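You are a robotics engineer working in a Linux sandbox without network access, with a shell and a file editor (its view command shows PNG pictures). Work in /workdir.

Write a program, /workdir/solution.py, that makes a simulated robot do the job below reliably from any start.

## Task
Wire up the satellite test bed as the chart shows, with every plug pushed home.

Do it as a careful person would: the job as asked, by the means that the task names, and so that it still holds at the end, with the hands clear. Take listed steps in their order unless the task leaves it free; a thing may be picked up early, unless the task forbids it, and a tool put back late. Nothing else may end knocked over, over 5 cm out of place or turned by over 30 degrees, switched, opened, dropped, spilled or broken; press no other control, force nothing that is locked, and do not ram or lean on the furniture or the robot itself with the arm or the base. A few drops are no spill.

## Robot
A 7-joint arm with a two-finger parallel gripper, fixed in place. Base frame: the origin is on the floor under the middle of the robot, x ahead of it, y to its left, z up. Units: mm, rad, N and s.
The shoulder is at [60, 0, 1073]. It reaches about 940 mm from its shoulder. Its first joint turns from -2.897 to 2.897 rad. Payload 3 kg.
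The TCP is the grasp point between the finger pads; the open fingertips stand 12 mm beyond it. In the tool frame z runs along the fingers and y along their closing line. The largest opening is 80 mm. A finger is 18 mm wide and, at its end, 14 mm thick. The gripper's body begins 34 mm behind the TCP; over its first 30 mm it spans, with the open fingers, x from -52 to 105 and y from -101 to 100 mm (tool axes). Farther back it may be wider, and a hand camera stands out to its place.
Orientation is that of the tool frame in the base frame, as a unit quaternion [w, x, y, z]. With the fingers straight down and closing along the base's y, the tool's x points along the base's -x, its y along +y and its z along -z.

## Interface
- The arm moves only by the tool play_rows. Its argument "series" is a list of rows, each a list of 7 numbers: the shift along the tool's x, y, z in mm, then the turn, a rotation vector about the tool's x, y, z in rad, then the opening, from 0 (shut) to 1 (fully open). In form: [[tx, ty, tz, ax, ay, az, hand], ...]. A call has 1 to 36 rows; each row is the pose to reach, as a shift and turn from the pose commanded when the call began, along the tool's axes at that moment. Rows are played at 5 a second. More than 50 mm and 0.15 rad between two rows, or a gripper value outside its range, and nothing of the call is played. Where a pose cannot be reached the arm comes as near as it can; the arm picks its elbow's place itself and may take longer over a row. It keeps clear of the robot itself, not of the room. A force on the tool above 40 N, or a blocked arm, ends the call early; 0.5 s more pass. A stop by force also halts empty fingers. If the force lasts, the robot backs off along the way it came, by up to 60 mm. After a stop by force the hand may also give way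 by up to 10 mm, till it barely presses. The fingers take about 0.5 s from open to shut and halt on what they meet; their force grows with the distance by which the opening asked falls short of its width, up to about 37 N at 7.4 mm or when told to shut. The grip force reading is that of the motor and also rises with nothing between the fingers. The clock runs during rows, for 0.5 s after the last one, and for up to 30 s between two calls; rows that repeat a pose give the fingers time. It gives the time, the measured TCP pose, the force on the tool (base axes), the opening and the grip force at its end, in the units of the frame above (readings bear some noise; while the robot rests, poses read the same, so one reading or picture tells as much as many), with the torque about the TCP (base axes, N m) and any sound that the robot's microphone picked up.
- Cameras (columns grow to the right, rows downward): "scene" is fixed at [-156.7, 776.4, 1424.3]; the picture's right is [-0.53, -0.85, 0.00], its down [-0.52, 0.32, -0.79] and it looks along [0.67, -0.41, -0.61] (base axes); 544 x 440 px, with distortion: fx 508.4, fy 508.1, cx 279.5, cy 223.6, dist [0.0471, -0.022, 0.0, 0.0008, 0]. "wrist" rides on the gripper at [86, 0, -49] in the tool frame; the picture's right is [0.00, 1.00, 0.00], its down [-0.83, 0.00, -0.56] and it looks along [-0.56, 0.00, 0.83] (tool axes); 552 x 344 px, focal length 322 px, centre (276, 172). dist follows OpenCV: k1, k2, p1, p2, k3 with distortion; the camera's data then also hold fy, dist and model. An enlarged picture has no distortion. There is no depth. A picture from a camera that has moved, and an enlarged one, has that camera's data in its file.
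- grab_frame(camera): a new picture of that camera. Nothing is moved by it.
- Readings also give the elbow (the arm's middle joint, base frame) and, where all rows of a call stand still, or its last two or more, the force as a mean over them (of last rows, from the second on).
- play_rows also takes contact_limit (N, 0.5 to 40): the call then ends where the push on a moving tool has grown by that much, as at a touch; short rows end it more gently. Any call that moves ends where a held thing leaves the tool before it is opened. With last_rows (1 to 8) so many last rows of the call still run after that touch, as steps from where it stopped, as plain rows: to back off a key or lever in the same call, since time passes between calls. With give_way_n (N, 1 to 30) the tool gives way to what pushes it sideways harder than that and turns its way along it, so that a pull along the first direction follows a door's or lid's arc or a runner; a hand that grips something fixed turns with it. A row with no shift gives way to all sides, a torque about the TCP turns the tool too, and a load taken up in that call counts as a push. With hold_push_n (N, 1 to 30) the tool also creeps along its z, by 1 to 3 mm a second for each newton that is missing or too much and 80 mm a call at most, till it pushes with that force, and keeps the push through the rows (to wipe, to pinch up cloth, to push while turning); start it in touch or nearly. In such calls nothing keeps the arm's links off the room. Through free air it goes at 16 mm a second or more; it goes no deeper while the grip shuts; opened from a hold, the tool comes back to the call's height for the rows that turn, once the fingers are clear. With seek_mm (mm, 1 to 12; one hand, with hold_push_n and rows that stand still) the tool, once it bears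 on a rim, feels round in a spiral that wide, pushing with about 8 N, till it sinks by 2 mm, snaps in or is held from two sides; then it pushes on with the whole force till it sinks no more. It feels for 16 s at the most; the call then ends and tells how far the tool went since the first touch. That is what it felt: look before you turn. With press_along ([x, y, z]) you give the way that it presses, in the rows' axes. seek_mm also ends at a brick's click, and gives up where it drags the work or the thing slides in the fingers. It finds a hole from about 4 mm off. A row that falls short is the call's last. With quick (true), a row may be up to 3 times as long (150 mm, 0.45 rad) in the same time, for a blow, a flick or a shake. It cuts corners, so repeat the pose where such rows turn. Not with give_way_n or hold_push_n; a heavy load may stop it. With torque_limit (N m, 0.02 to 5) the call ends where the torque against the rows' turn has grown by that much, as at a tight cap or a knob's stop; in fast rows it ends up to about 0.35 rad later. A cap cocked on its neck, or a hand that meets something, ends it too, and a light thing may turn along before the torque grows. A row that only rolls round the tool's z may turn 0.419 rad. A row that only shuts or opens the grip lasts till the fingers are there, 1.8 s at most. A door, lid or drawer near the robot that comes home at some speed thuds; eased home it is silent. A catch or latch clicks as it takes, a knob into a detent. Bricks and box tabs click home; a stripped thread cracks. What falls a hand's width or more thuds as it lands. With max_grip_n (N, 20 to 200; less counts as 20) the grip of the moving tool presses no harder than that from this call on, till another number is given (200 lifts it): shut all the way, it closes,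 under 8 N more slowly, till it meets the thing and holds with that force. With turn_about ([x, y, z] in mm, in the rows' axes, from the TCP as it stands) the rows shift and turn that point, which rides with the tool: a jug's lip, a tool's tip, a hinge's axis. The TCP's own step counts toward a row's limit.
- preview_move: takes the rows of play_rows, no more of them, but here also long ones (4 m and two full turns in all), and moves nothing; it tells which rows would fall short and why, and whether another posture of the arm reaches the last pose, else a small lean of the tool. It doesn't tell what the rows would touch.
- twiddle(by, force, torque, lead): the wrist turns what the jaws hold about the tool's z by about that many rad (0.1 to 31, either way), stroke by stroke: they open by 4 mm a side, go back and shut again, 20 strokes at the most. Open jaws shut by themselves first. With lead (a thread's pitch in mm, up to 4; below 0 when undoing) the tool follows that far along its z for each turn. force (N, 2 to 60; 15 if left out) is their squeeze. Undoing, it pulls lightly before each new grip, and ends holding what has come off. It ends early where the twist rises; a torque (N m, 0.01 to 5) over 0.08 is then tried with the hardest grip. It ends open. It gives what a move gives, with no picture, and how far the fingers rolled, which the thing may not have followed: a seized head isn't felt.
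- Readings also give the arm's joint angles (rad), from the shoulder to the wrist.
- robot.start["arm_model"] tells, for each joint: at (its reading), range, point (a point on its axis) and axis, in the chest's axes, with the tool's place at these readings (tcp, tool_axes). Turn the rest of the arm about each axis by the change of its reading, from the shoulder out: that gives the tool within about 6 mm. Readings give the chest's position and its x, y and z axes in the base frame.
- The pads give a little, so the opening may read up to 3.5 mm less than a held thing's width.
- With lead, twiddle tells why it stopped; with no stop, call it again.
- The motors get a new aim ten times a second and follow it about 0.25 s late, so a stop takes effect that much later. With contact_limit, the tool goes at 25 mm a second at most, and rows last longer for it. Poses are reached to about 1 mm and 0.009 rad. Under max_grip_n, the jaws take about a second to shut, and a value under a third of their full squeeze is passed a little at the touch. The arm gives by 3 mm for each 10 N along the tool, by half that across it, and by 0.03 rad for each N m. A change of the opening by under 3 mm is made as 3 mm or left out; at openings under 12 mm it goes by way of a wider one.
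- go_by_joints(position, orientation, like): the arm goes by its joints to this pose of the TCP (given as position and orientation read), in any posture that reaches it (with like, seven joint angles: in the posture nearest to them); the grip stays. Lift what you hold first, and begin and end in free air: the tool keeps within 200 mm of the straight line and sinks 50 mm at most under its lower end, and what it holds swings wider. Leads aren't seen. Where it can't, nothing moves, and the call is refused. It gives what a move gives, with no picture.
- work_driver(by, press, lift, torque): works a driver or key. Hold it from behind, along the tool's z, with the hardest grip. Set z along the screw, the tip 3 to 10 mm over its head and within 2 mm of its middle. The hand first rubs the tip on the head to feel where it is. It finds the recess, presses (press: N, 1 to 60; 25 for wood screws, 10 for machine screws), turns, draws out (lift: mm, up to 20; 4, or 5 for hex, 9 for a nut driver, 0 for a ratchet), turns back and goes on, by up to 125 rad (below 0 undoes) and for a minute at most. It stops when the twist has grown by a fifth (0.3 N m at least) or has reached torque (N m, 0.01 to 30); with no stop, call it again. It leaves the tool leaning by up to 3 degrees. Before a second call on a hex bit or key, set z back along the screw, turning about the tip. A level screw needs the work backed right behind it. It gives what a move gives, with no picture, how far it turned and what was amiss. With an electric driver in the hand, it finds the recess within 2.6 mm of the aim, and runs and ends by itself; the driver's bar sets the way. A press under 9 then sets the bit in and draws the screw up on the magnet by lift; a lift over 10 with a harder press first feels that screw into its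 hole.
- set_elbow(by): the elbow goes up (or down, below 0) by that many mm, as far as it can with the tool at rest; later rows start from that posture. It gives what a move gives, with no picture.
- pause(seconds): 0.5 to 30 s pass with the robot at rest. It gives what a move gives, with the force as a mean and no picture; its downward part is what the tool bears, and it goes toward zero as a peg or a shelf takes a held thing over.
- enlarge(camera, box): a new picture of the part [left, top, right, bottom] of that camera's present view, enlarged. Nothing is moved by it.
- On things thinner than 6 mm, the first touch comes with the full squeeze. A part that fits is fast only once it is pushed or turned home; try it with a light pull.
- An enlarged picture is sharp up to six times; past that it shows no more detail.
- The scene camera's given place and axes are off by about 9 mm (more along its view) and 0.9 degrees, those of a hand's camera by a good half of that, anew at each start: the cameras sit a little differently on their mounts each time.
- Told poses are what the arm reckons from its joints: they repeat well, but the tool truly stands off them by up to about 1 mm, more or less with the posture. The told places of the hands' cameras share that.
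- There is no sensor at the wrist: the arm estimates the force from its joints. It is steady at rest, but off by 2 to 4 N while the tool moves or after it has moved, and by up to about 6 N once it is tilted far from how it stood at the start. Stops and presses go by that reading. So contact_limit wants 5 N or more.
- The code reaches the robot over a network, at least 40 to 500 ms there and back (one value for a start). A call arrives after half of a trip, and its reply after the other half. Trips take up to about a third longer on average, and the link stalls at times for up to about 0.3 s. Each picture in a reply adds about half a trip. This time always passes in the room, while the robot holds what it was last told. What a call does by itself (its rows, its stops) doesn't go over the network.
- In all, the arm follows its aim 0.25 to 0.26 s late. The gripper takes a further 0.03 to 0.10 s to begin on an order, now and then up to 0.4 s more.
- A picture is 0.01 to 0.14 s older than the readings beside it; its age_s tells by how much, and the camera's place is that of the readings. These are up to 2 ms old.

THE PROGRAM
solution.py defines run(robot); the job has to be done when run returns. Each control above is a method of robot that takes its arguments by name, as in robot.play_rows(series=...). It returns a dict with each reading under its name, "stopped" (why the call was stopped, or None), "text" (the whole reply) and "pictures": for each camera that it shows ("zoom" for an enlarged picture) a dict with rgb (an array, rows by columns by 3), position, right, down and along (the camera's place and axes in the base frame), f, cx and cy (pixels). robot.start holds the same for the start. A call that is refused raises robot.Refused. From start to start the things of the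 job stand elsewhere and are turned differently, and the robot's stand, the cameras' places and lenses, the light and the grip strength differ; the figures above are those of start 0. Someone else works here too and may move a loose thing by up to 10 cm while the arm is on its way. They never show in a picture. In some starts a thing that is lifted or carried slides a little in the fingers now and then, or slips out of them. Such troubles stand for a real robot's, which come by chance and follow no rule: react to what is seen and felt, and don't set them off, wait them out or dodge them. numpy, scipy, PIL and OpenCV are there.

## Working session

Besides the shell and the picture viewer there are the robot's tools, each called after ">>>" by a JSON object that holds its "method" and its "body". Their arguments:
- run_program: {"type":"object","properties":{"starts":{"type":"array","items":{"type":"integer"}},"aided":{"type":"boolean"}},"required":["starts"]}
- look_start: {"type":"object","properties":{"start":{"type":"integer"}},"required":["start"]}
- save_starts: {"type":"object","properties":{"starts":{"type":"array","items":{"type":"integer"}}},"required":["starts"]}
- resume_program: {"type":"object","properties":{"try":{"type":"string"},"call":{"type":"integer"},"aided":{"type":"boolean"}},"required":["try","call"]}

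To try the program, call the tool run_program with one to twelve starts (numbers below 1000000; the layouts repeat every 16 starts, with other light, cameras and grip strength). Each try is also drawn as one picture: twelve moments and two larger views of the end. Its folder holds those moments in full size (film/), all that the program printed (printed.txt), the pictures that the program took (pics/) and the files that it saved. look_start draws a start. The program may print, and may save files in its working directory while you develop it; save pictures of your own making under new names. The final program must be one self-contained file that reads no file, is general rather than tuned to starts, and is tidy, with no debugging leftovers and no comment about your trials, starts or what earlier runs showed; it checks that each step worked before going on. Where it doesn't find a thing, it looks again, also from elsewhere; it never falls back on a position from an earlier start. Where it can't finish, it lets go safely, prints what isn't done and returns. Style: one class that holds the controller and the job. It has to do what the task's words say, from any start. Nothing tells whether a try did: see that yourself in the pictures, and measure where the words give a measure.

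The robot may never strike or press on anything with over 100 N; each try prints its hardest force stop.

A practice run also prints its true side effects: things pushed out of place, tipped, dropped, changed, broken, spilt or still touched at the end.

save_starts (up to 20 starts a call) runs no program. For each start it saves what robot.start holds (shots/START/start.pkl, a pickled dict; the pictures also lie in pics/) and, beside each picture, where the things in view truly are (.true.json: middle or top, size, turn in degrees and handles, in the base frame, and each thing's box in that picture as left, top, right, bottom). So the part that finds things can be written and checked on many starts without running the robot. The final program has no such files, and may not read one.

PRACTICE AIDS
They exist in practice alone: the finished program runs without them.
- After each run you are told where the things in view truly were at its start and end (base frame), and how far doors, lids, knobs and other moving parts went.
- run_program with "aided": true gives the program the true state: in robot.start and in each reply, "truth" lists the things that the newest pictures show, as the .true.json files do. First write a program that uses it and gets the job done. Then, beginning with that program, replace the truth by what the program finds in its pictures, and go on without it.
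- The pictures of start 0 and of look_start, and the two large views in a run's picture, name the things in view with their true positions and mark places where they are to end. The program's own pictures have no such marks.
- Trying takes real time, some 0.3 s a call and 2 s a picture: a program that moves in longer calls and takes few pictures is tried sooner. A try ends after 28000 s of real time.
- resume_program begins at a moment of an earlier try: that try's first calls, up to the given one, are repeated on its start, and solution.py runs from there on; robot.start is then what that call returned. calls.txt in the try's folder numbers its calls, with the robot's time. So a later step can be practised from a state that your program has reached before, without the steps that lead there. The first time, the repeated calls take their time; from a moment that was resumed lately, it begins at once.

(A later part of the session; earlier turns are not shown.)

View /workdir/v/scene0.png

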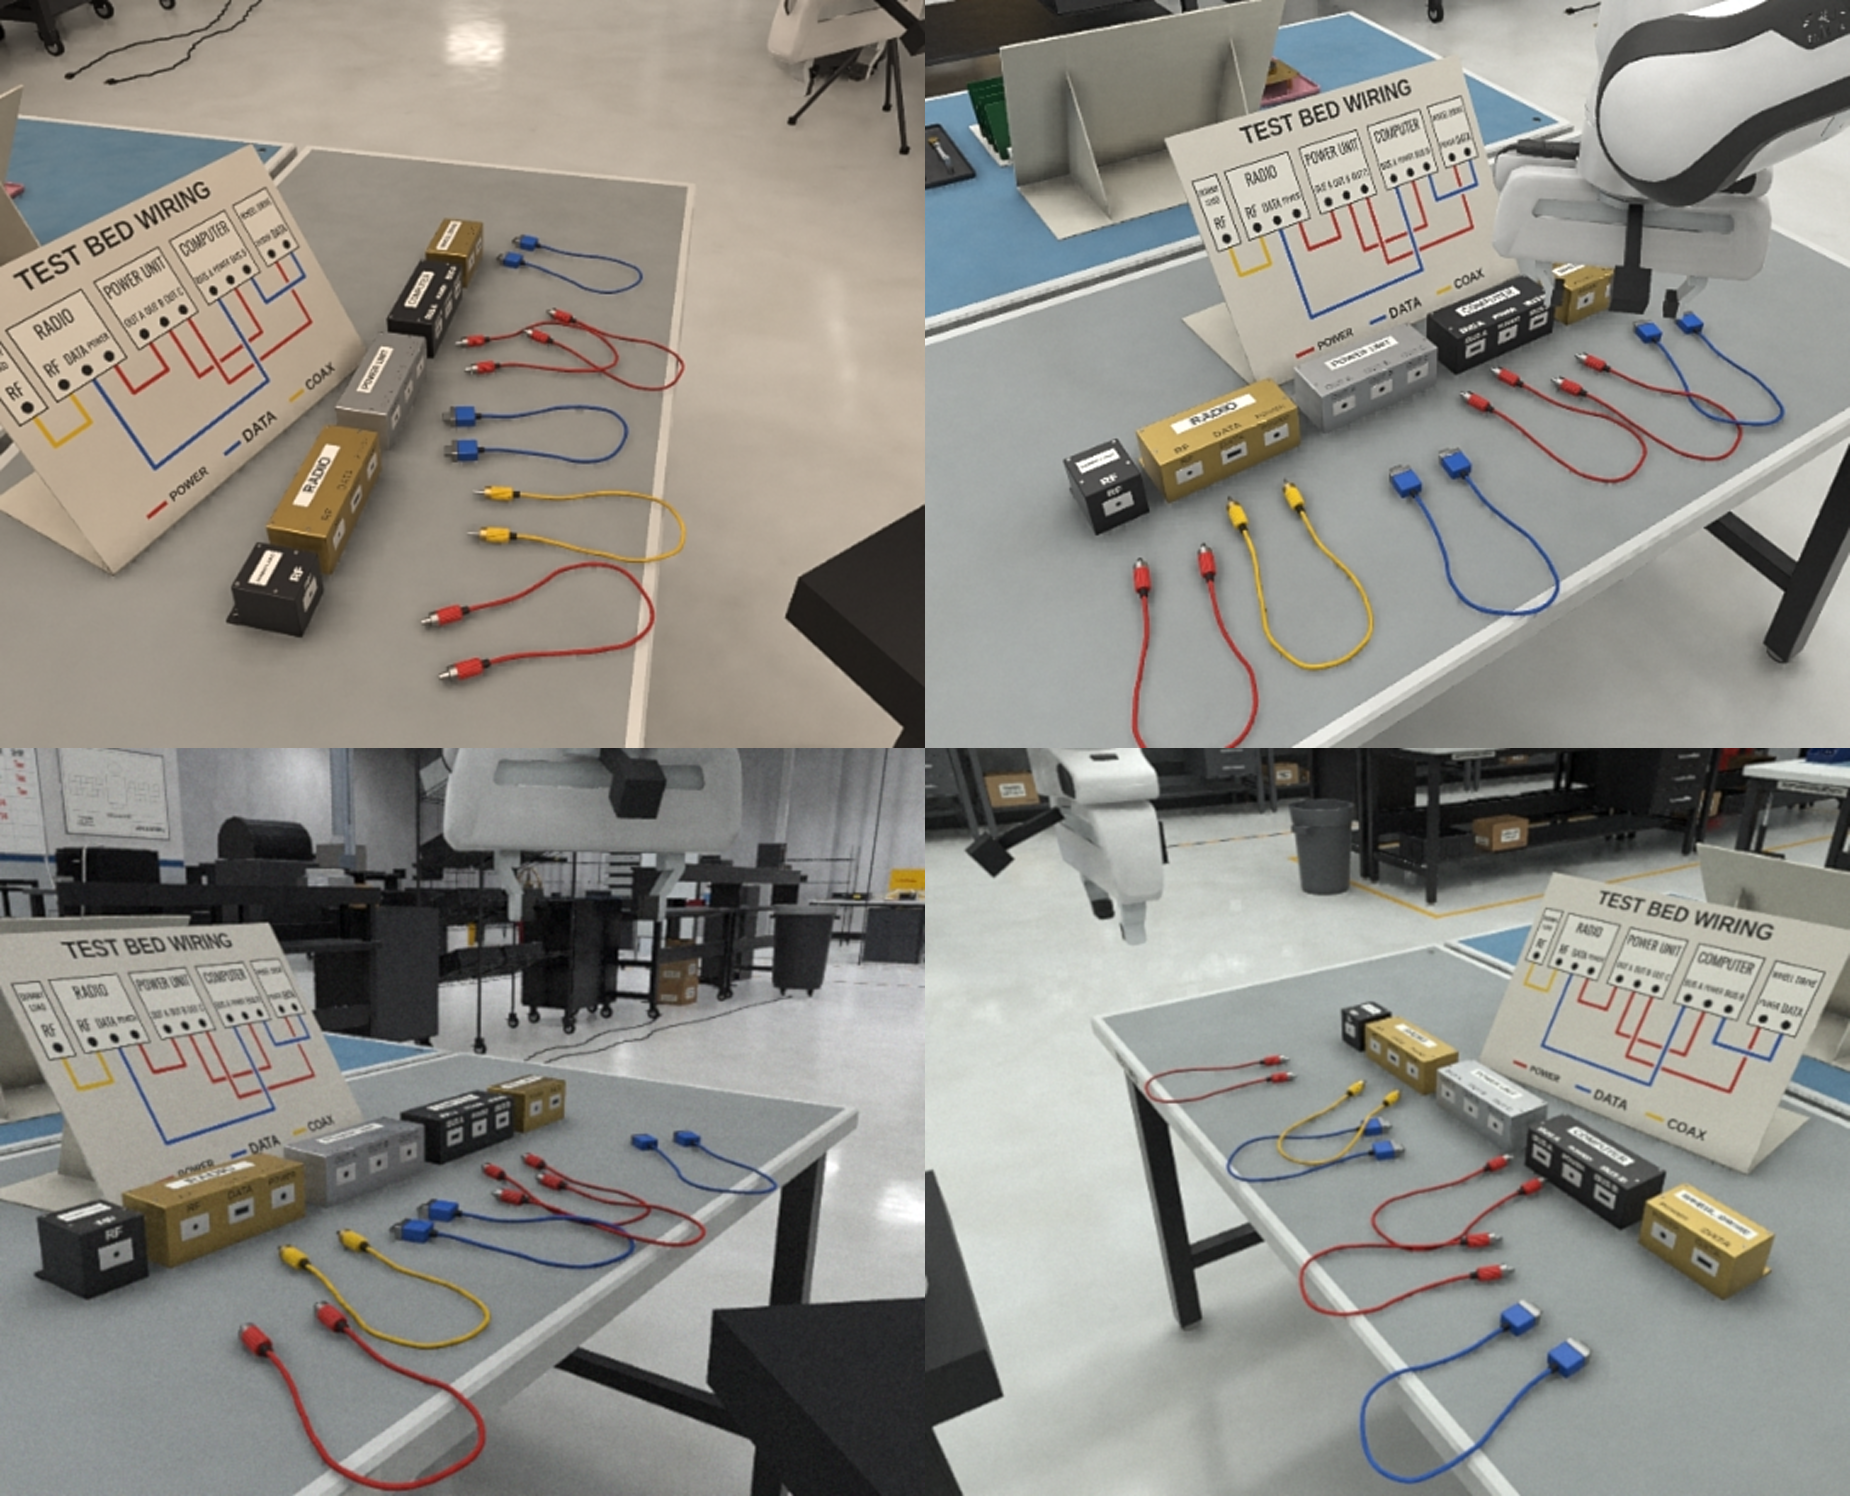

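View /workdir/v/scene1.png

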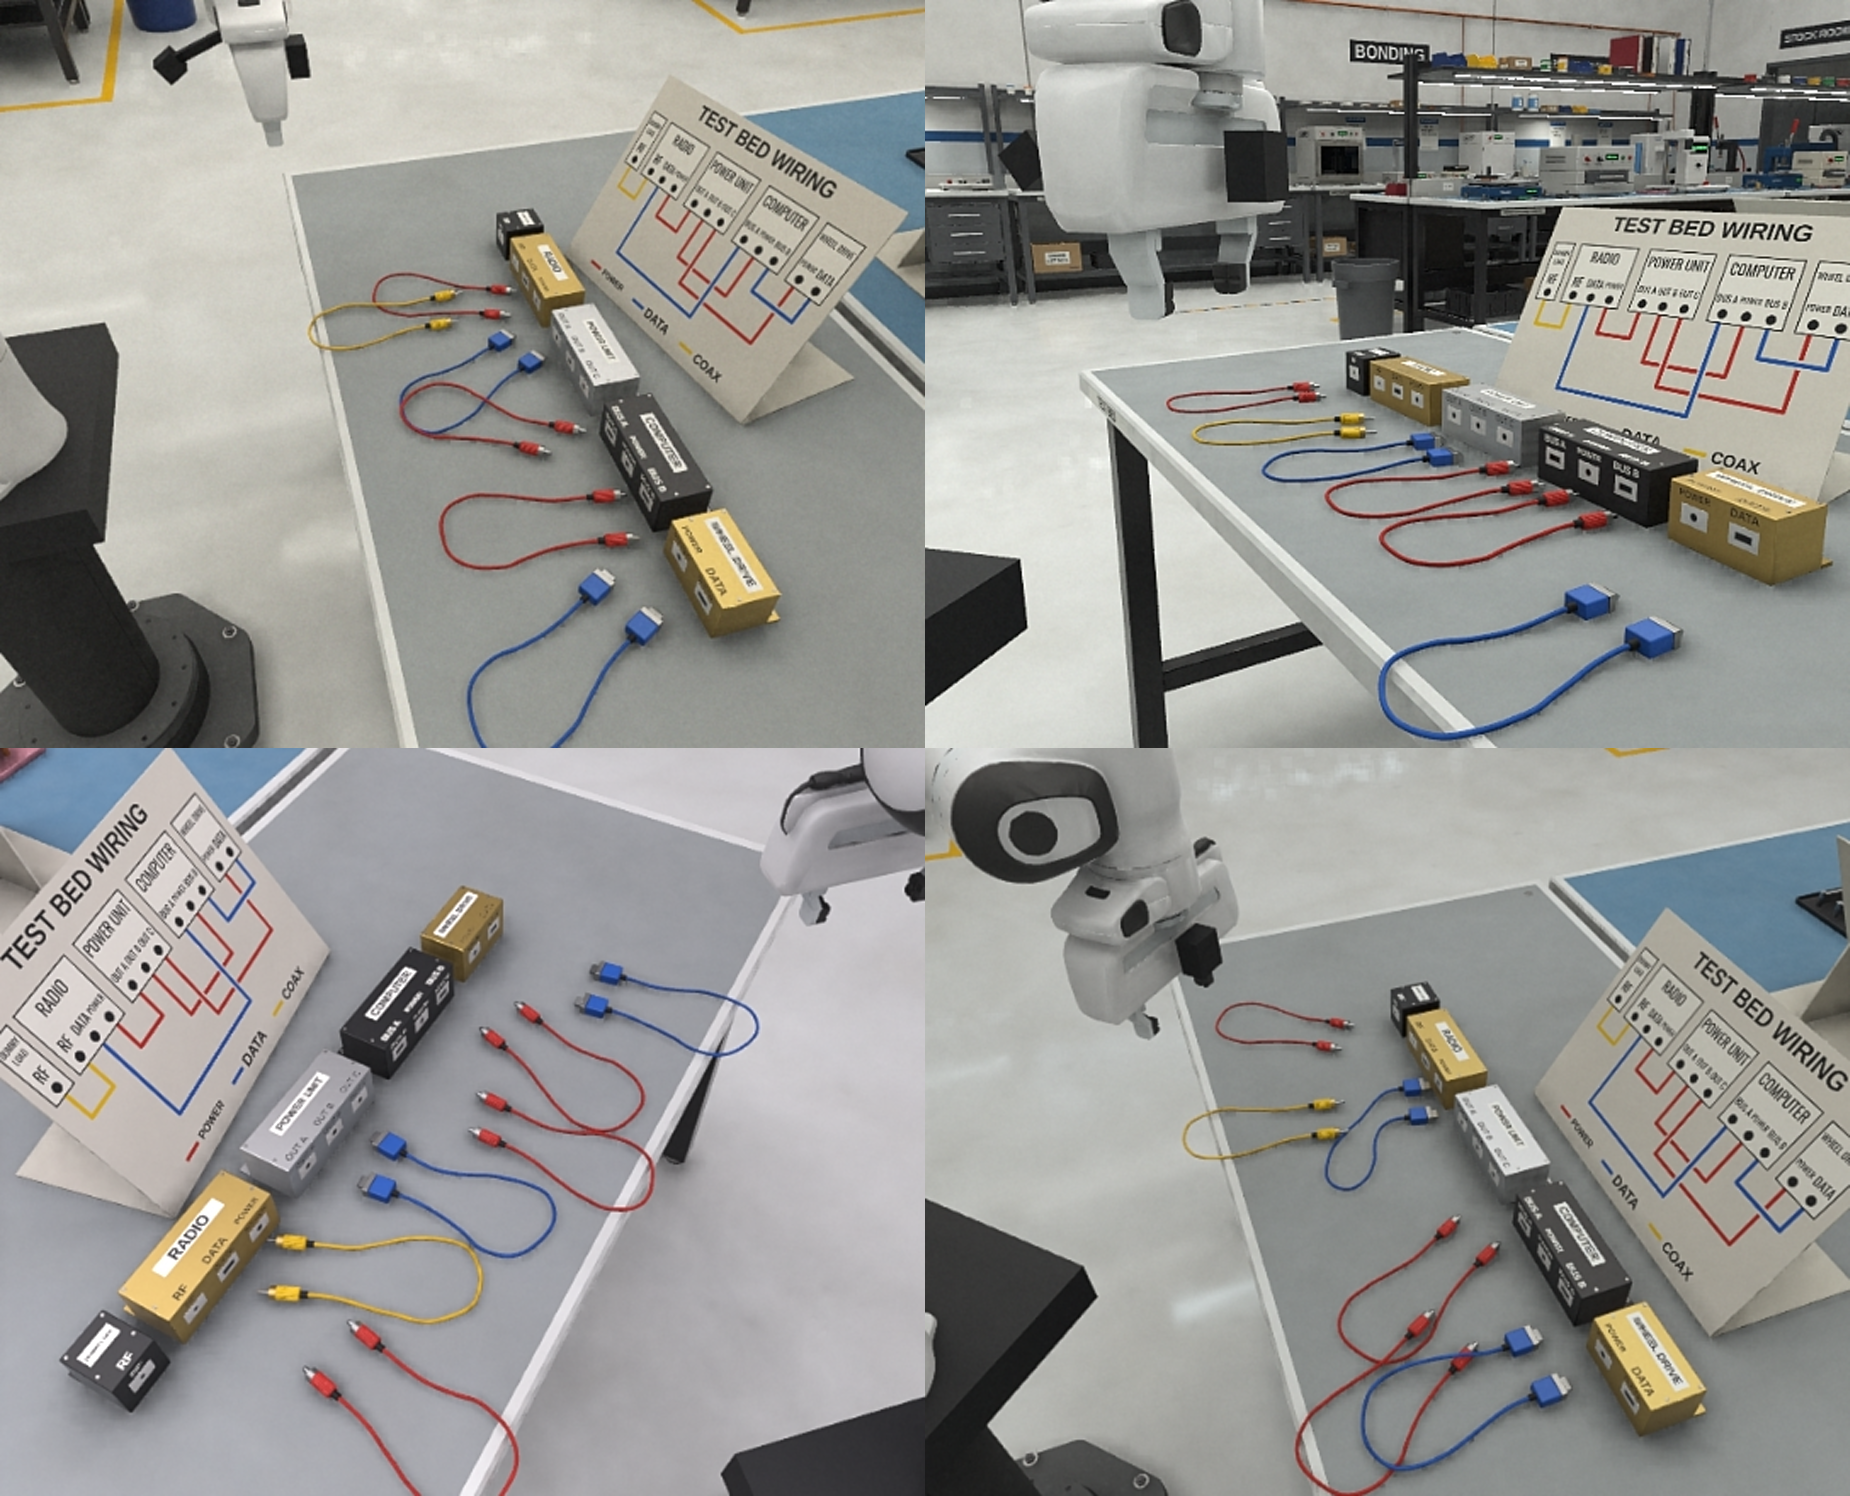

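View /workdir/v/scene2.png

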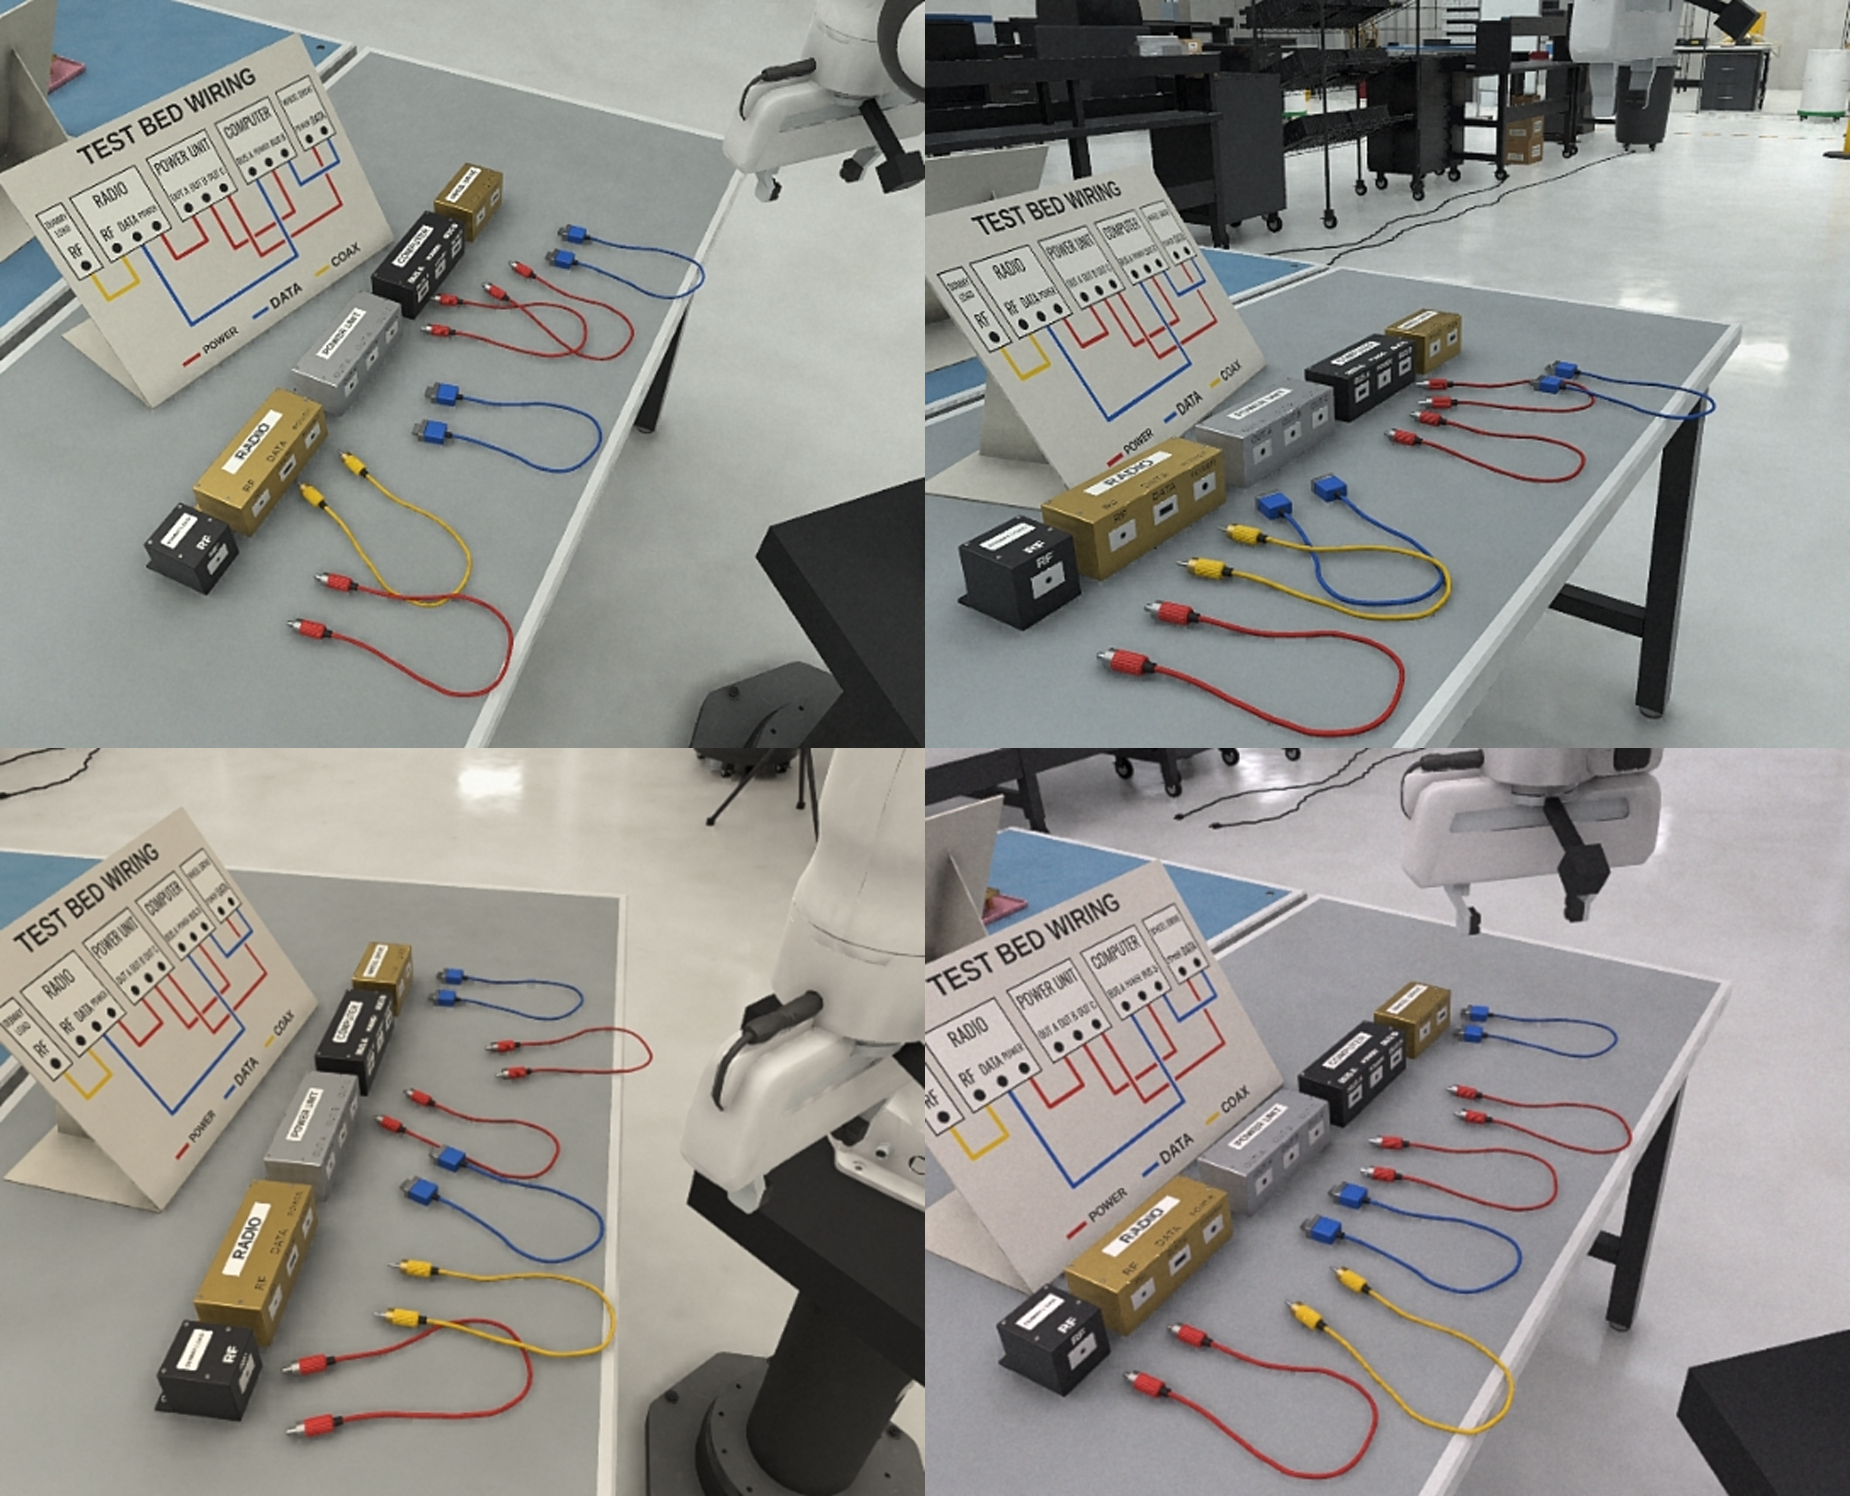

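View /workdir/v/scene3.png

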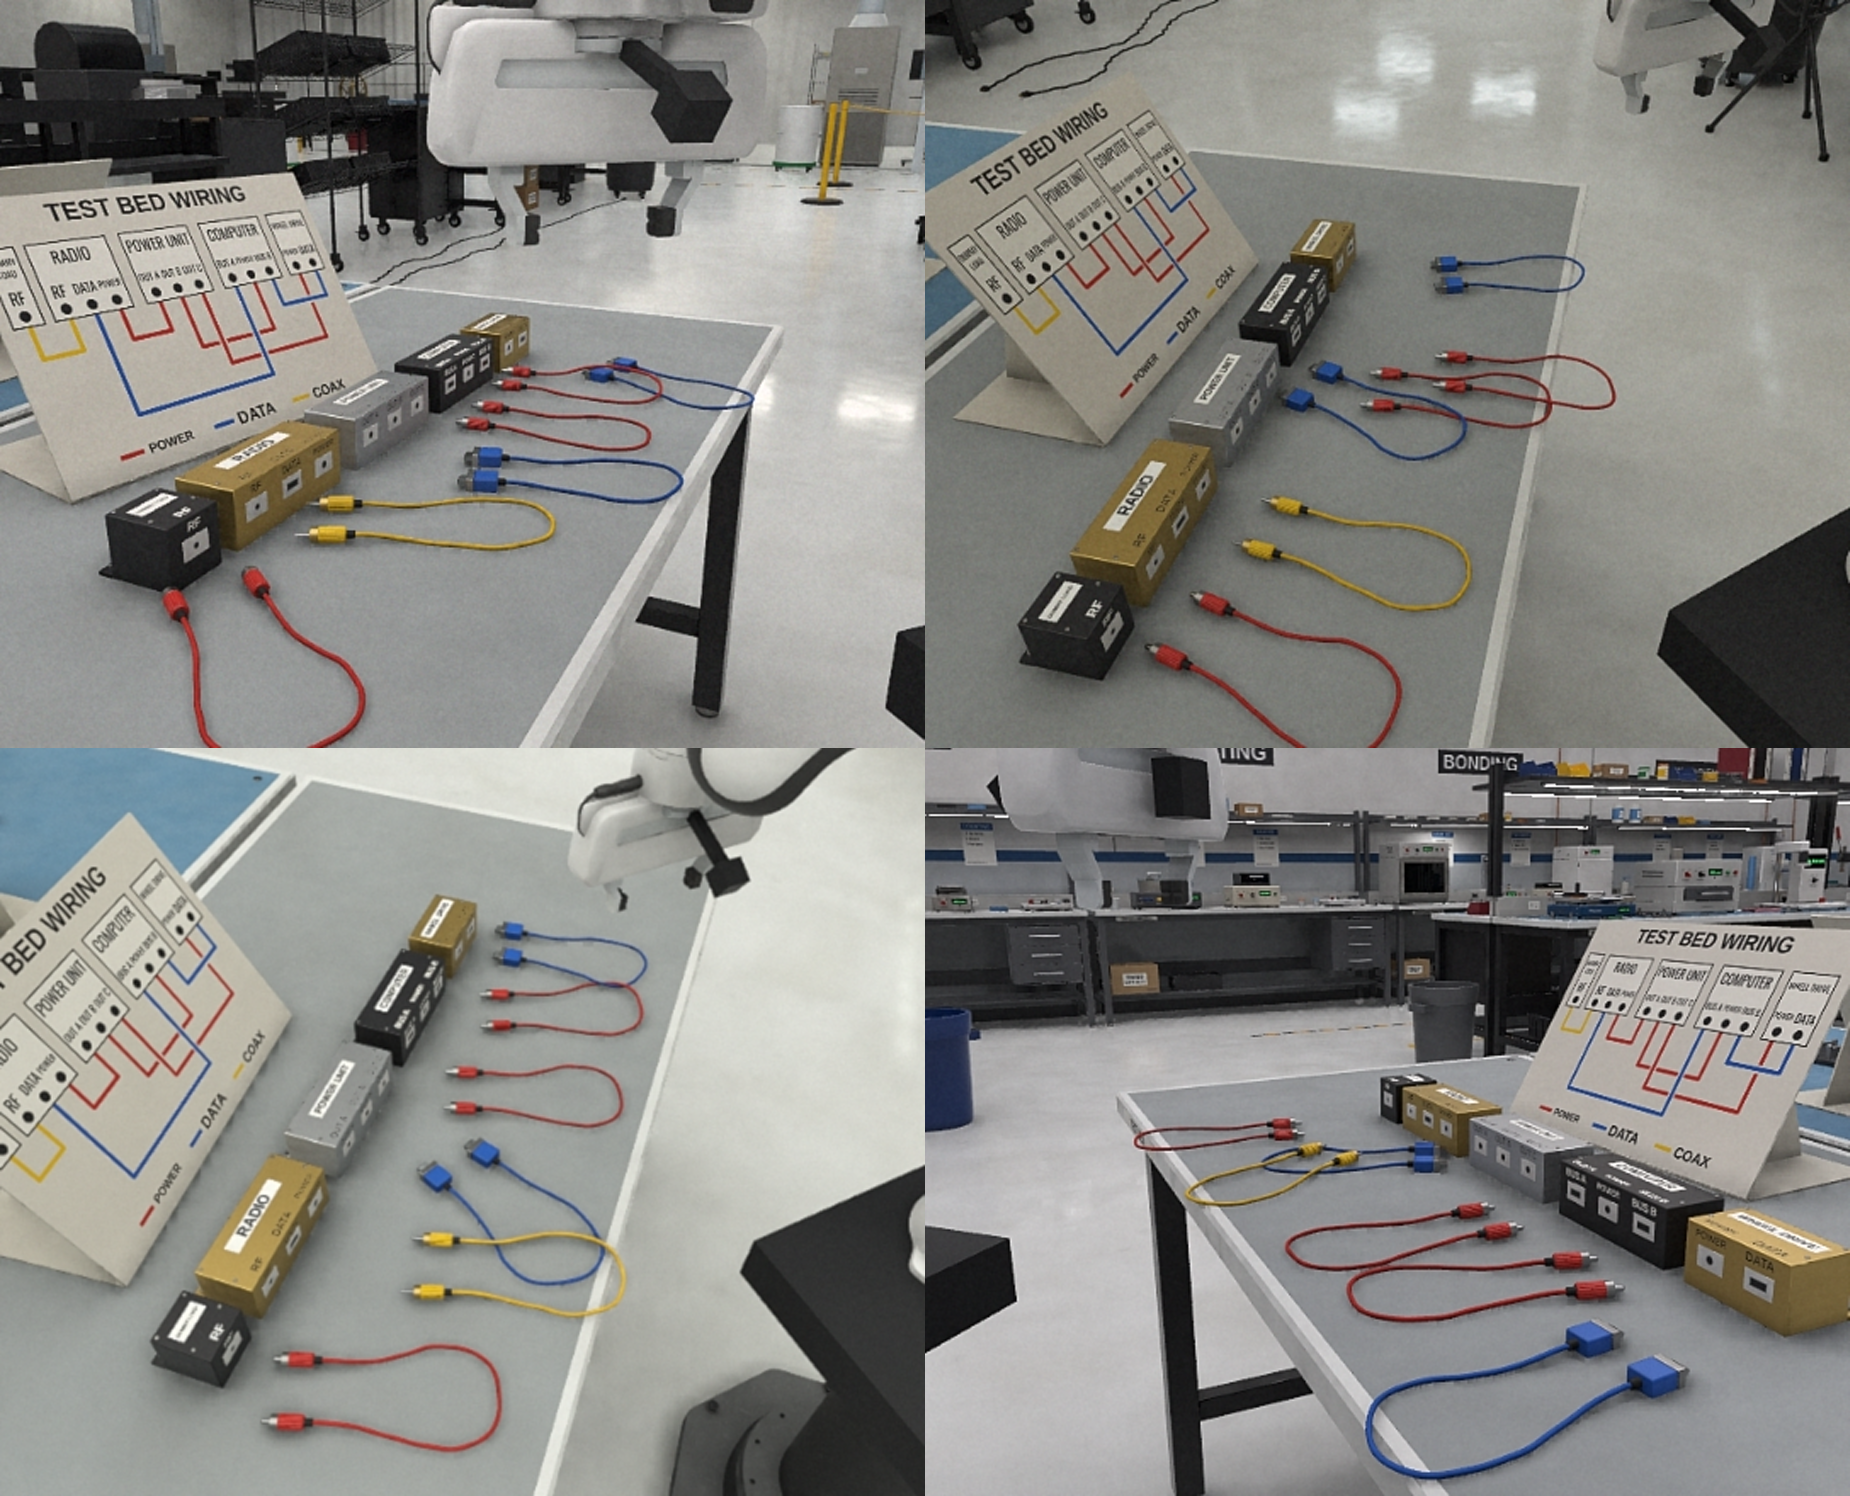

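```bash
cd /workdir; python3 -c "
import pickle, json, numpy as np
from scipy.spatial.transform import Rotation as R
np.set_printoptions(precision=3,suppress=True)
for i in range(16):
    d=pickle.load(open(f'shots/{i}/start.pkl','rb'))
    t=json.load(open(f'shots/{i}/pics/000_scene.true.json'))['things']
    w=d['pictures']['wrist']; s=d['pictures']['scene']
    q=d['orientation']; Rm=R.from_quat(q[1:]+q[:1]).as_matrix()
    print(i,'pos',d['position'],'chest',d['chest position'],'wcam',Rm.T@(w['position']-d['position']),Rm.T@w['along'],w['f'],w['rgb'].shape,w.get('dist'),'scene',s['position'],s['f'])
    print('    ',' '.join(f\"{x['name'][0]}({x['centre'][0]:.0f},{x['centre'][1]:.0f},{x['centre'][2]:.0f},{x['yaw']:.0f})\" for x in t if 'plug' in x['name']), set(x['name'] for x in t if 'plug' not in x['name'] and 'lead' not in x['name']))
"; python3 -c "import cv2,scipy,numpy,PIL;print(cv2.__version__,scipy.__version__,numpy.__version__,PIL.__version__)"; python3 -c "import matplotlib"
```

```text
0 pos [495.7, -92.6, 1080.6] chest [0.1, -0.0, 1073.1] wcam [ 85.203  -0.1   -48.671] [-0.562  0.     0.827] 322.2 (344, 552, 3) None scene [-156.7  776.4 1424.3] 508.4
     y(362,446,747,-37) y(409,411,747,-37) r(241,551,747,-13) r(299,538,747,-13) r(609,305,747,-19) r(666,285,747,-19) r(630,203,747,-67) r(653,148,747,-67) b(486,405,747,-28) b(539,377,747,-28) set()
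1 pos [373.7, 343.0, 1022.1] chest [-0.0, 0.0, 1073.0] wcam [ 85.3   0.1 -48.7] [-0.562  0.     0.827] 322.2 (344, 552, 3) None scene [-275.6  403.1 1437.2] 539.0
     y(328,673,747,-54) y(363,625,747,-54) r(236,735,747,-63) r(264,681,747,-63) r(545,456,747,-30) r(597,426,747,-30) r(592,353,747,-27) r(644,326,747,-28) b(404,515,747,-52) b(440,467,747,-52) set()
2 pos [193.6, 320.7, 1046.0] chest [-0.0, 0.0, 1073.0] wcam [ 85.3   0.2 -48.9] [-0.561  0.     0.828] 322.2 (344, 552, 3) None scene [-424.1  504.9 1059.9] 526.4
     y(295,540,747,-59) y(326,489,747,-59) r(151,561,747,-63) r(178,508,747,-63) r(423,324,747,-45) r(467,271,747,-58) r(510,326,747,-67) r(542,273,747,-67) b(342,431,747,-29) b(392,401,747,-30) set()
3 pos [378.7, 2.2, 1067.0] chest [-0.0, 0.1, 1073.1] wcam [ 85.101   0.328 -49.199] [-0.562  0.     0.827] 322.2 (344, 552, 3) None scene [ 203.9 -739.2 1272.7] 457.2
     y(692,101,747,-63) y(719,48,747,-63) r(635,249,747,-106) r(618,191,747,-106) r(735,-164,747,-88) r(737,-224,747,-89) r(624,-267,747,-113) r(601,-313,747,-112) b(655,-5,747,-108) b(636,-62,747,-108) set()
4 pos [442.5, 129.3, 1056.5] chest [0.0, -0.1, 1073.0] wcam [ 85.3  -0.1 -48.6] [-0.562  0.001  0.827] 322.2 (344, 552, 3) None scene [ 431.5 -766.5 1445.9] 457.2
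     y(650,142,747,-87) y(628,78,747,-92) r(734,132,747,-115) r(707,78,747,-113) r(728,-163,747,-120) r(675,-185,747,-124) r(734,-276,747,-100) r(723,-335,747,-100) b(698,19,747,-65) b(724,-35,747,-65) set()
5 pos [409.3, 80.5, 998.7] chest [0.1, -0.3, 1073.2] wcam [ 85.5   0.4 -49. ] [-0.562  0.001  0.827] 322.2 (344, 552, 3) None scene [ 639.3 -366.9 1062.7] 521.5
     y(314,664,747,-71) y(333,607,747,-71) r(192,805,747,-62) r(220,752,747,-62) r(521,522,747,-59) r(552,471,747,-59) r(588,450,747,-51) r(626,404,747,-51) b(423,595,747,-59) b(454,543,747,-59) set()
6 pos [466.0, 34.2, 1079.5] chest [0.0, -0.0, 1072.7] wcam [ 85.096   0.1   -48.76 ] [-0.563 -0.     0.827] 322.2 (344, 552, 3) None scene [ -14.   491.9 1585.2] 538.2
     y(428,578,747,-21) y(483,562,747,-23) r(328,558,747,-55) r(362,509,747,-55) r(552,330,747,-45) r(598,309,747,-48) r(689,282,747,-63) r(716,228,747,-63) b(521,460,747,-39) b(572,436,747,-50) set()
7 pos [261.1, 364.3, 1054.7] chest [-0.0, 0.1, 1073.1] wcam [ 85.3   0.2 -48.9] [-0.562  0.002  0.827] 322.2 (344, 552, 3) None scene [ 727.6 -122.3 1499.9] 473.7
     y(289,574,747,-56) y(323,525,747,-56) r(219,747,747,-81) r(228,688,747,-81) r(529,443,747,-17) r(587,425,747,-17) r(553,306,747,-16) r(611,289,747,-16) b(388,658,747,-57) b(420,607,747,-57) set()
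8 pos [341.0, 153.6, 1058.1] chest [-0.0, 0.0, 1073.1] wcam [ 85.4   0.2 -48.7] [-0.562 -0.     0.827] 322.2 (344, 552, 3) None scene [-195.1  692.8 1528. ] 505.0
     y(364,676,747,-64) y(390,623,747,-64) r(208,711,747,-35) r(249,675,747,-35) r(562,465,747,-29) r(613,436,747,-29) r(607,367,747,-60) r(637,315,747,-60) b(402,523,747,-32) b(453,491,747,-32) set()
9 pos [446.0, -188.4, 1101.7] chest [0.0, 0.2, 1073.0] wcam [ 85.2   0.2 -49. ] [-0.562 -0.     0.828] 322.2 (344, 552, 3) None scene [ 181.4  664.1 1160. ] 528.5
     y(649,192,747,-77) y(657,135,747,-84) r(615,310,747,-78) r(628,251,747,-78) r(635,-112,747,-89) r(636,-172,747,-89) r(648,-219,747,-58) r(680,-270,747,-58) b(665,78,747,-115) b(639,24,747,-114) set()
10 pos [-67.9, 461.3, 1063.3] chest [0.2, 0.0, 1073.1] wcam [ 85.397   0.3   -48.629] [-0.563 -0.002  0.826] 322.2 (344, 552, 3) None scene [-251.1  846.9 1407.2] 500.5
     y(181,602,747,-46) y(223,559,747,-47) r(131,719,747,-23) r(186,695,747,-23) r(423,461,747,-70) r(443,405,747,-70) r(414,280,747,-25) r(468,255,747,-25) b(307,494,747,-66) b(332,439,747,-66) set()
11 pos [372.8, 310.4, 1083.2] chest [0.1, -0.1, 1073.1] wcam [ 85.1   0.  -49. ] [-0.561  0.001  0.828] 322.2 (344, 552, 3) None scene [-278.7  602.4 1358.3] 551.9
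     y(310,521,747,-57) y(343,471,747,-57) r(270,664,747,-42) r(315,624,747,-42) r(491,399,747,-30) r(545,375,747,-25) r(567,265,747,-35) r(622,257,747,-37) b(419,480,747,-41) b(464,441,747,-41) set()
12 pos [224.8, 435.3, 1034.1] chest [-0.1, 0.1, 1073.0] wcam [ 85.299   0.371 -48.9  ] [-0.562 -0.002  0.827] 322.2 (344, 552, 3) None scene [-269.1  685.6 1110.9] 531.8
     y(433,571,747,-19) y(490,551,747,-19) r(364,695,747,-79) r(375,636,747,-79) r(641,358,747,-37) r(688,322,747,-37) r(758,270,747,-35) r(807,235,747,-35) b(491,406,747,-25) b(546,381,747,-25) set()
13 pos [485.1, -31.0, 1059.5] chest [0.1, 0.0, 1073.2] wcam [ 85.602   0.171 -48.771] [-0.563  0.     0.826] 322.2 (344, 552, 3) None scene [-133.1  658.4 1361.3] 502.1
     y(412,498,747,-50) y(450,452,747,-50) r(342,607,747,-57) r(374,557,747,-57) r(537,293,747,-36) r(585,254,747,-38) r(524,202,747,-40) r(572,168,747,-37) b(597,368,747,-60) b(626,315,747,-60) set()
14 pos [437.1, 210.1, 1009.2] chest [0.1, -0.0, 1072.9] wcam [ 85.2   -0.07 -48.7 ] [-0.562  0.     0.827] 322.2 (344, 552, 3) None scene [-166.5  713.3 1521.5] 514.8
     y(253,556,747,-26) y(306,522,747,-29) r(187,723,747,-28) r(240,695,747,-28) r(462,415,747,-27) r(515,388,747,-27) r(572,311,747,-22) r(628,285,747,-23) b(382,487,747,-71) b(389,424,747,-64) set()
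15 pos [386.3, 143.8, 1057.1] chest [0.1, 0.0, 1073.0] wcam [ 85.4   0.2 -48.5] [-0.563 -0.     0.826] 322.2 (344, 552, 3) None scene [ 787.5 -412.1 1059.5] 547.1
     y(309,559,747,-18) y(365,539,747,-19) r(219,661,747,-60) r(249,609,747,-60) r(554,414,747,-49) r(593,369,747,-49) r(667,322,747,-62) r(695,269,747,-62) b(442,604,747,-72) b(461,547,747,-72) set()
4.12.0 1.16.1 2.3.5 12.3.0Traceback (most recent call last):
  File "<string>", line 1, in <module>
    import matplotlib
ModuleNotFoundError: No module named 'matplotlib'
```

View /workdir/v/wrist0.png

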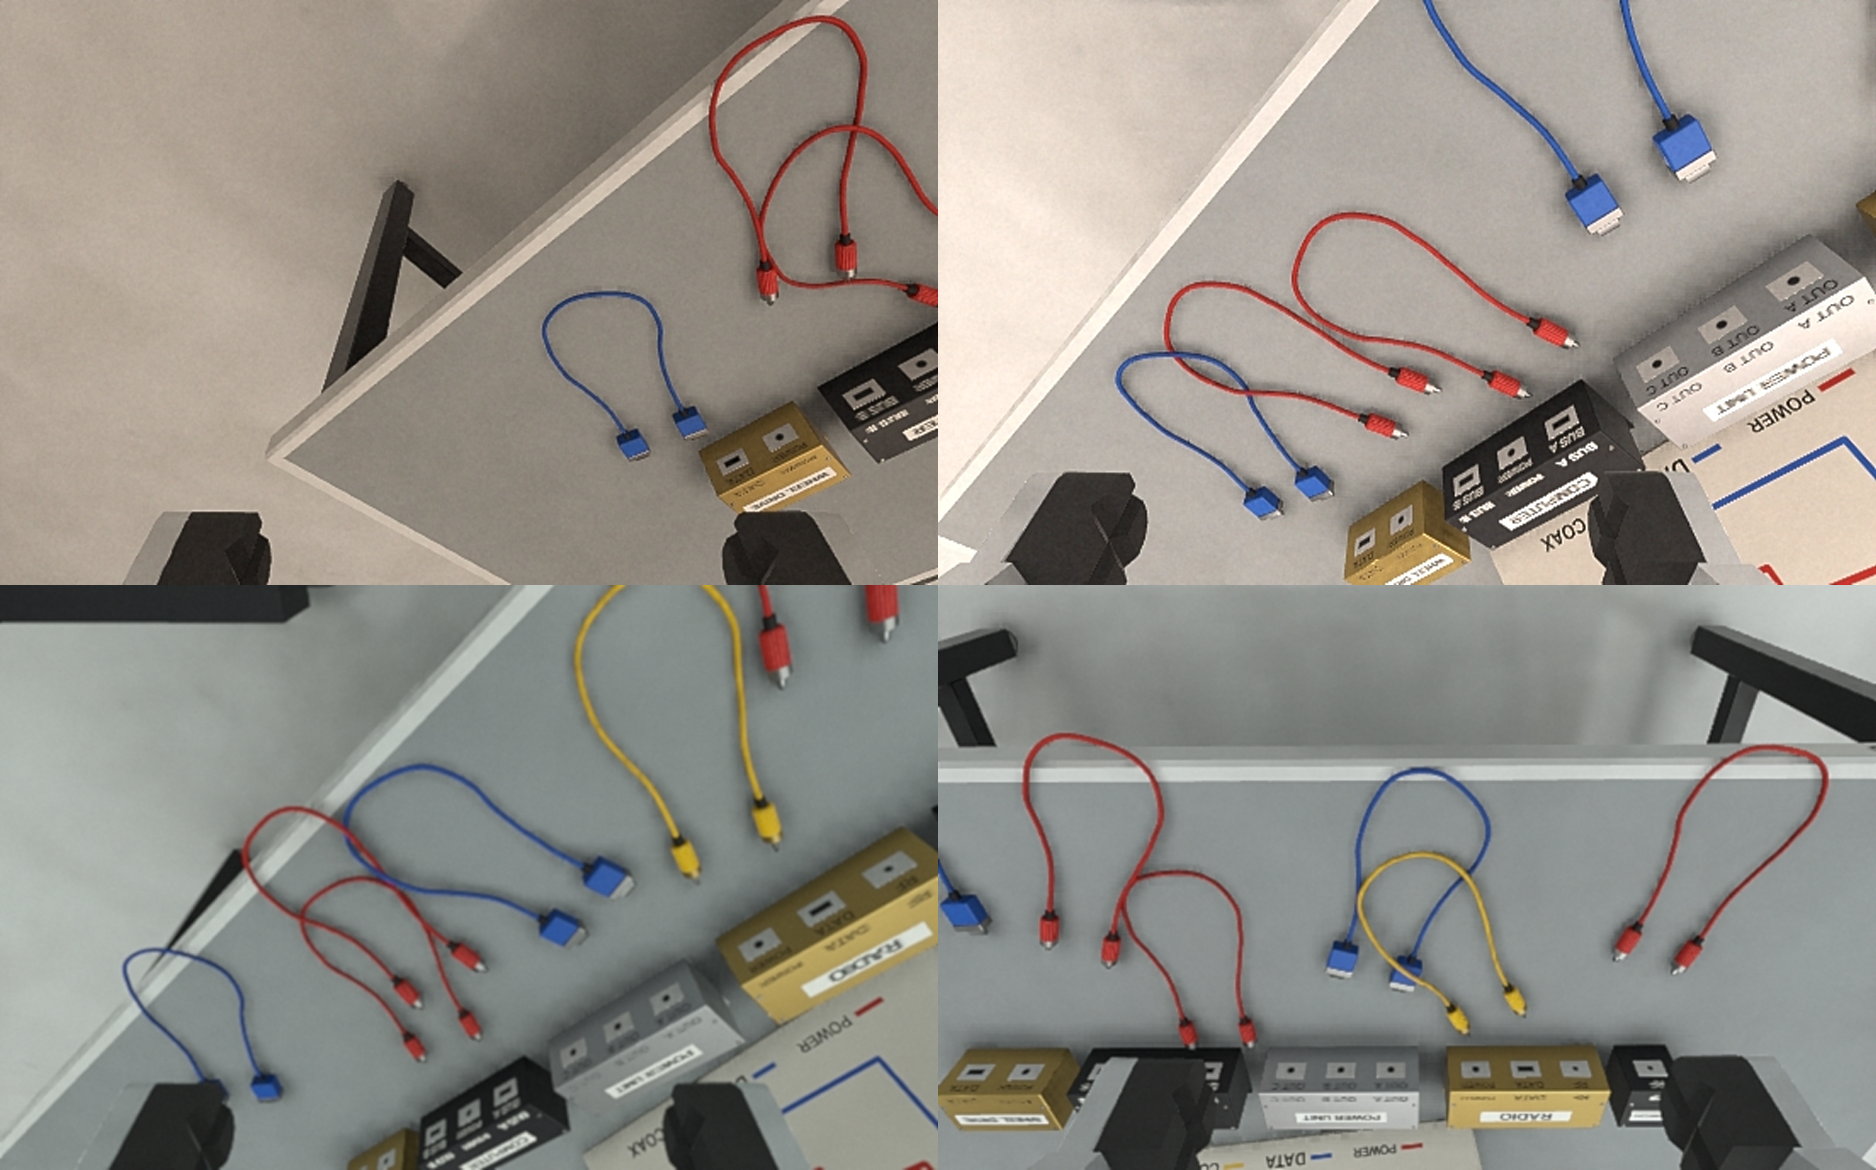

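```bash
cd /workdir; cat > base.py <<'EOF'
import numpy as np, cv2, pickle, time
from scipy.spatial.transform import Rotation as Rot
np.set_printoptions(precision=2,suppress=True,linewidth=200)
def rot_of(q): return Rot.from_quat([q[1],q[2],q[3],q[0]]).as_matrix()
def facing(yaw,tilt=0.0):
    """tool down, camera behind, looking along yaw; tilt>0 swings the fingers forward"""
    base=np.array([[-1,0,0],[0,1,0],[0,0,-1.]])
    return Rot.from_euler('z',yaw).as_matrix()@Rot.from_euler('y',-tilt).as_matrix()@base
class B:
    def __init__(s,robot):
        s.r=robot; s.take(robot.start); s.hand=min(1,robot.start['finger_gap']/80); s.log=[]
    def take(s,o):
        s.o=o; s.p=np.array(o['position'],float); s.R=rot_of(o['orientation']); return o
    def go(s,p=None,R=None,hand=None,step=40,turn=0.13,hold=0,**kw):
        p=s.p if p is None else np.array(p,float); R=s.R if R is None else R
        if hand is not None: s.hand=hand
        d=s.R.T@(p-s.p); rv=Rot.from_matrix(s.R.T@R).as_rotvec()
        n=int(max(1,np.ceil(np.linalg.norm(d)/step),np.ceil(np.linalg.norm(rv)/turn)))
        rows=[list(d*k/n)+list(rv*k/n)+[s.hand] for k in range(1,n+1)]
        rows+= [rows[-1]]*hold
        t=time.time()
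        o=s.take(s.r.play_rows(series=[[float(x) for x in r] for r in rows],**kw))
        print('go',p,'err',s.p-p,Rot.from_matrix(s.R@R.T).as_rotvec()*1000,'F',o['ft_force'],'gap',o['finger_gap'],o['gripper_force'],o['stopped'],'t',o['time'],'real %.1f'%(time.time()-t))
        return o
    def shot(s,name,cam='wrist',box=None):
        t=time.time()
        o=s.r.grab_frame(camera=cam) if box is None else s.r.enlarge(camera=cam,box=[float(b) for b in box])
        pic=list(o['pictures'].values())[0]
        print('shot',name,'real %.1f'%(time.time()-t),pic['rgb'].shape)
        s.log.append(dict(name=name,pic=pic,p=s.p.copy(),R=s.R.copy(),box=box,truth=o.get('truth')))
        cv2.imwrite(f'my_{name}.png',np.array(pic['rgb'],np.uint8)[:,:,::-1])
        pickle.dump(s.log,open('log.pkl','wb'))
        return o
EOF
python3 - <<'EOF'
import pickle,numpy as np
d=pickle.load(open('/workdir/shots/0/start.pkl','rb'))
def hit(c,u,v,z):
    r=c['along']+c['right']*(u-c['cx'])/c['f']+c['down']*(v-c['cy'])/c['f']
    return c['position']+r*(z-c['position'][2])/r[2]
s=d['pictures']['scene'];w=d['pictures']['wrist']
for u,v in [(310,597),(340,535),(372,466),(408,380),(476,258)]: print(hit(s,u/1.7,v/1.7,762))
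for u,v in [(733,461),(780,437),(864,393)]: print(hit(w,u/1.7,v/1.7,762))
EOF
```

```text
[366.15176542 637.0079939  762.        ]
[422.23170642 580.38306804 762.        ]
[496.23406123 507.7821223  762.        ]
[612.28599085 400.55261837 762.        ]
[825.60950752 168.93953952 762.        ]
[870.84497406 178.40073205 762.        ]
[834.39995583 215.0270282  762.        ]
[774.06408863 273.65336387 762.        ]
```

```bash
cd /workdir; cat base.py > solution.py; cat >> solution.py <<'EOF'
def run(robot):
    b=B(robot); yaw=np.radians(46)
    n=np.array([np.cos(yaw),np.sin(yaw),0]); l=np.array([-n[1],n[0],0]); c=np.array([625,415,0.]); Z=np.array([0,0,1.])
    print(robot.start.keys())
    o=b.go(c-n*230+Z*1080,facing(yaw,-0.15)); print(o['text']); print(o['pictures'].keys())
    b.shot('over')
    b.shot('over_z',box=[138,86,414,258])
    b.go(c-n*150+Z*1000,facing(yaw,0.55)); b.shot('chart'); b.shot('chart_z',box=[138,86,414,258])
    for k,a in enumerate([250,80,-80,-250]):
        b.go(c+l*a-n*80+Z*850,facing(yaw,0.2)); b.shot(f'row{k}'); b.shot(f'row{k}_z',box=[138,86,414,258])
    b.go(c+l*200-n*45+Z*785,facing(yaw,0.2)); b.shot('near'); b.shot('near_z',box=[138,130,414,302]); b.shot('sc','scene')
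    for nm,(x,y,yw) in dict(b=(486,405,62),y=(362,446,53),r=(299,538,77)).items():
        yw=np.radians(yw); m=np.array([np.cos(yw),np.sin(yw),0])
        b.go(np.array([x,y,810])+m*0,facing(yw,0.0)); b.shot('p'+nm); b.shot('p'+nm+'_z',box=[176,130,376,255])
        b.go(np.array([x,y,810])+m*0,facing(yw-1.9,0.0)); b.shot('s'+nm+'_z',box=[176,130,376,255])
    b.shot('sc2','scene')
EOF
```

```text
(no output)
```

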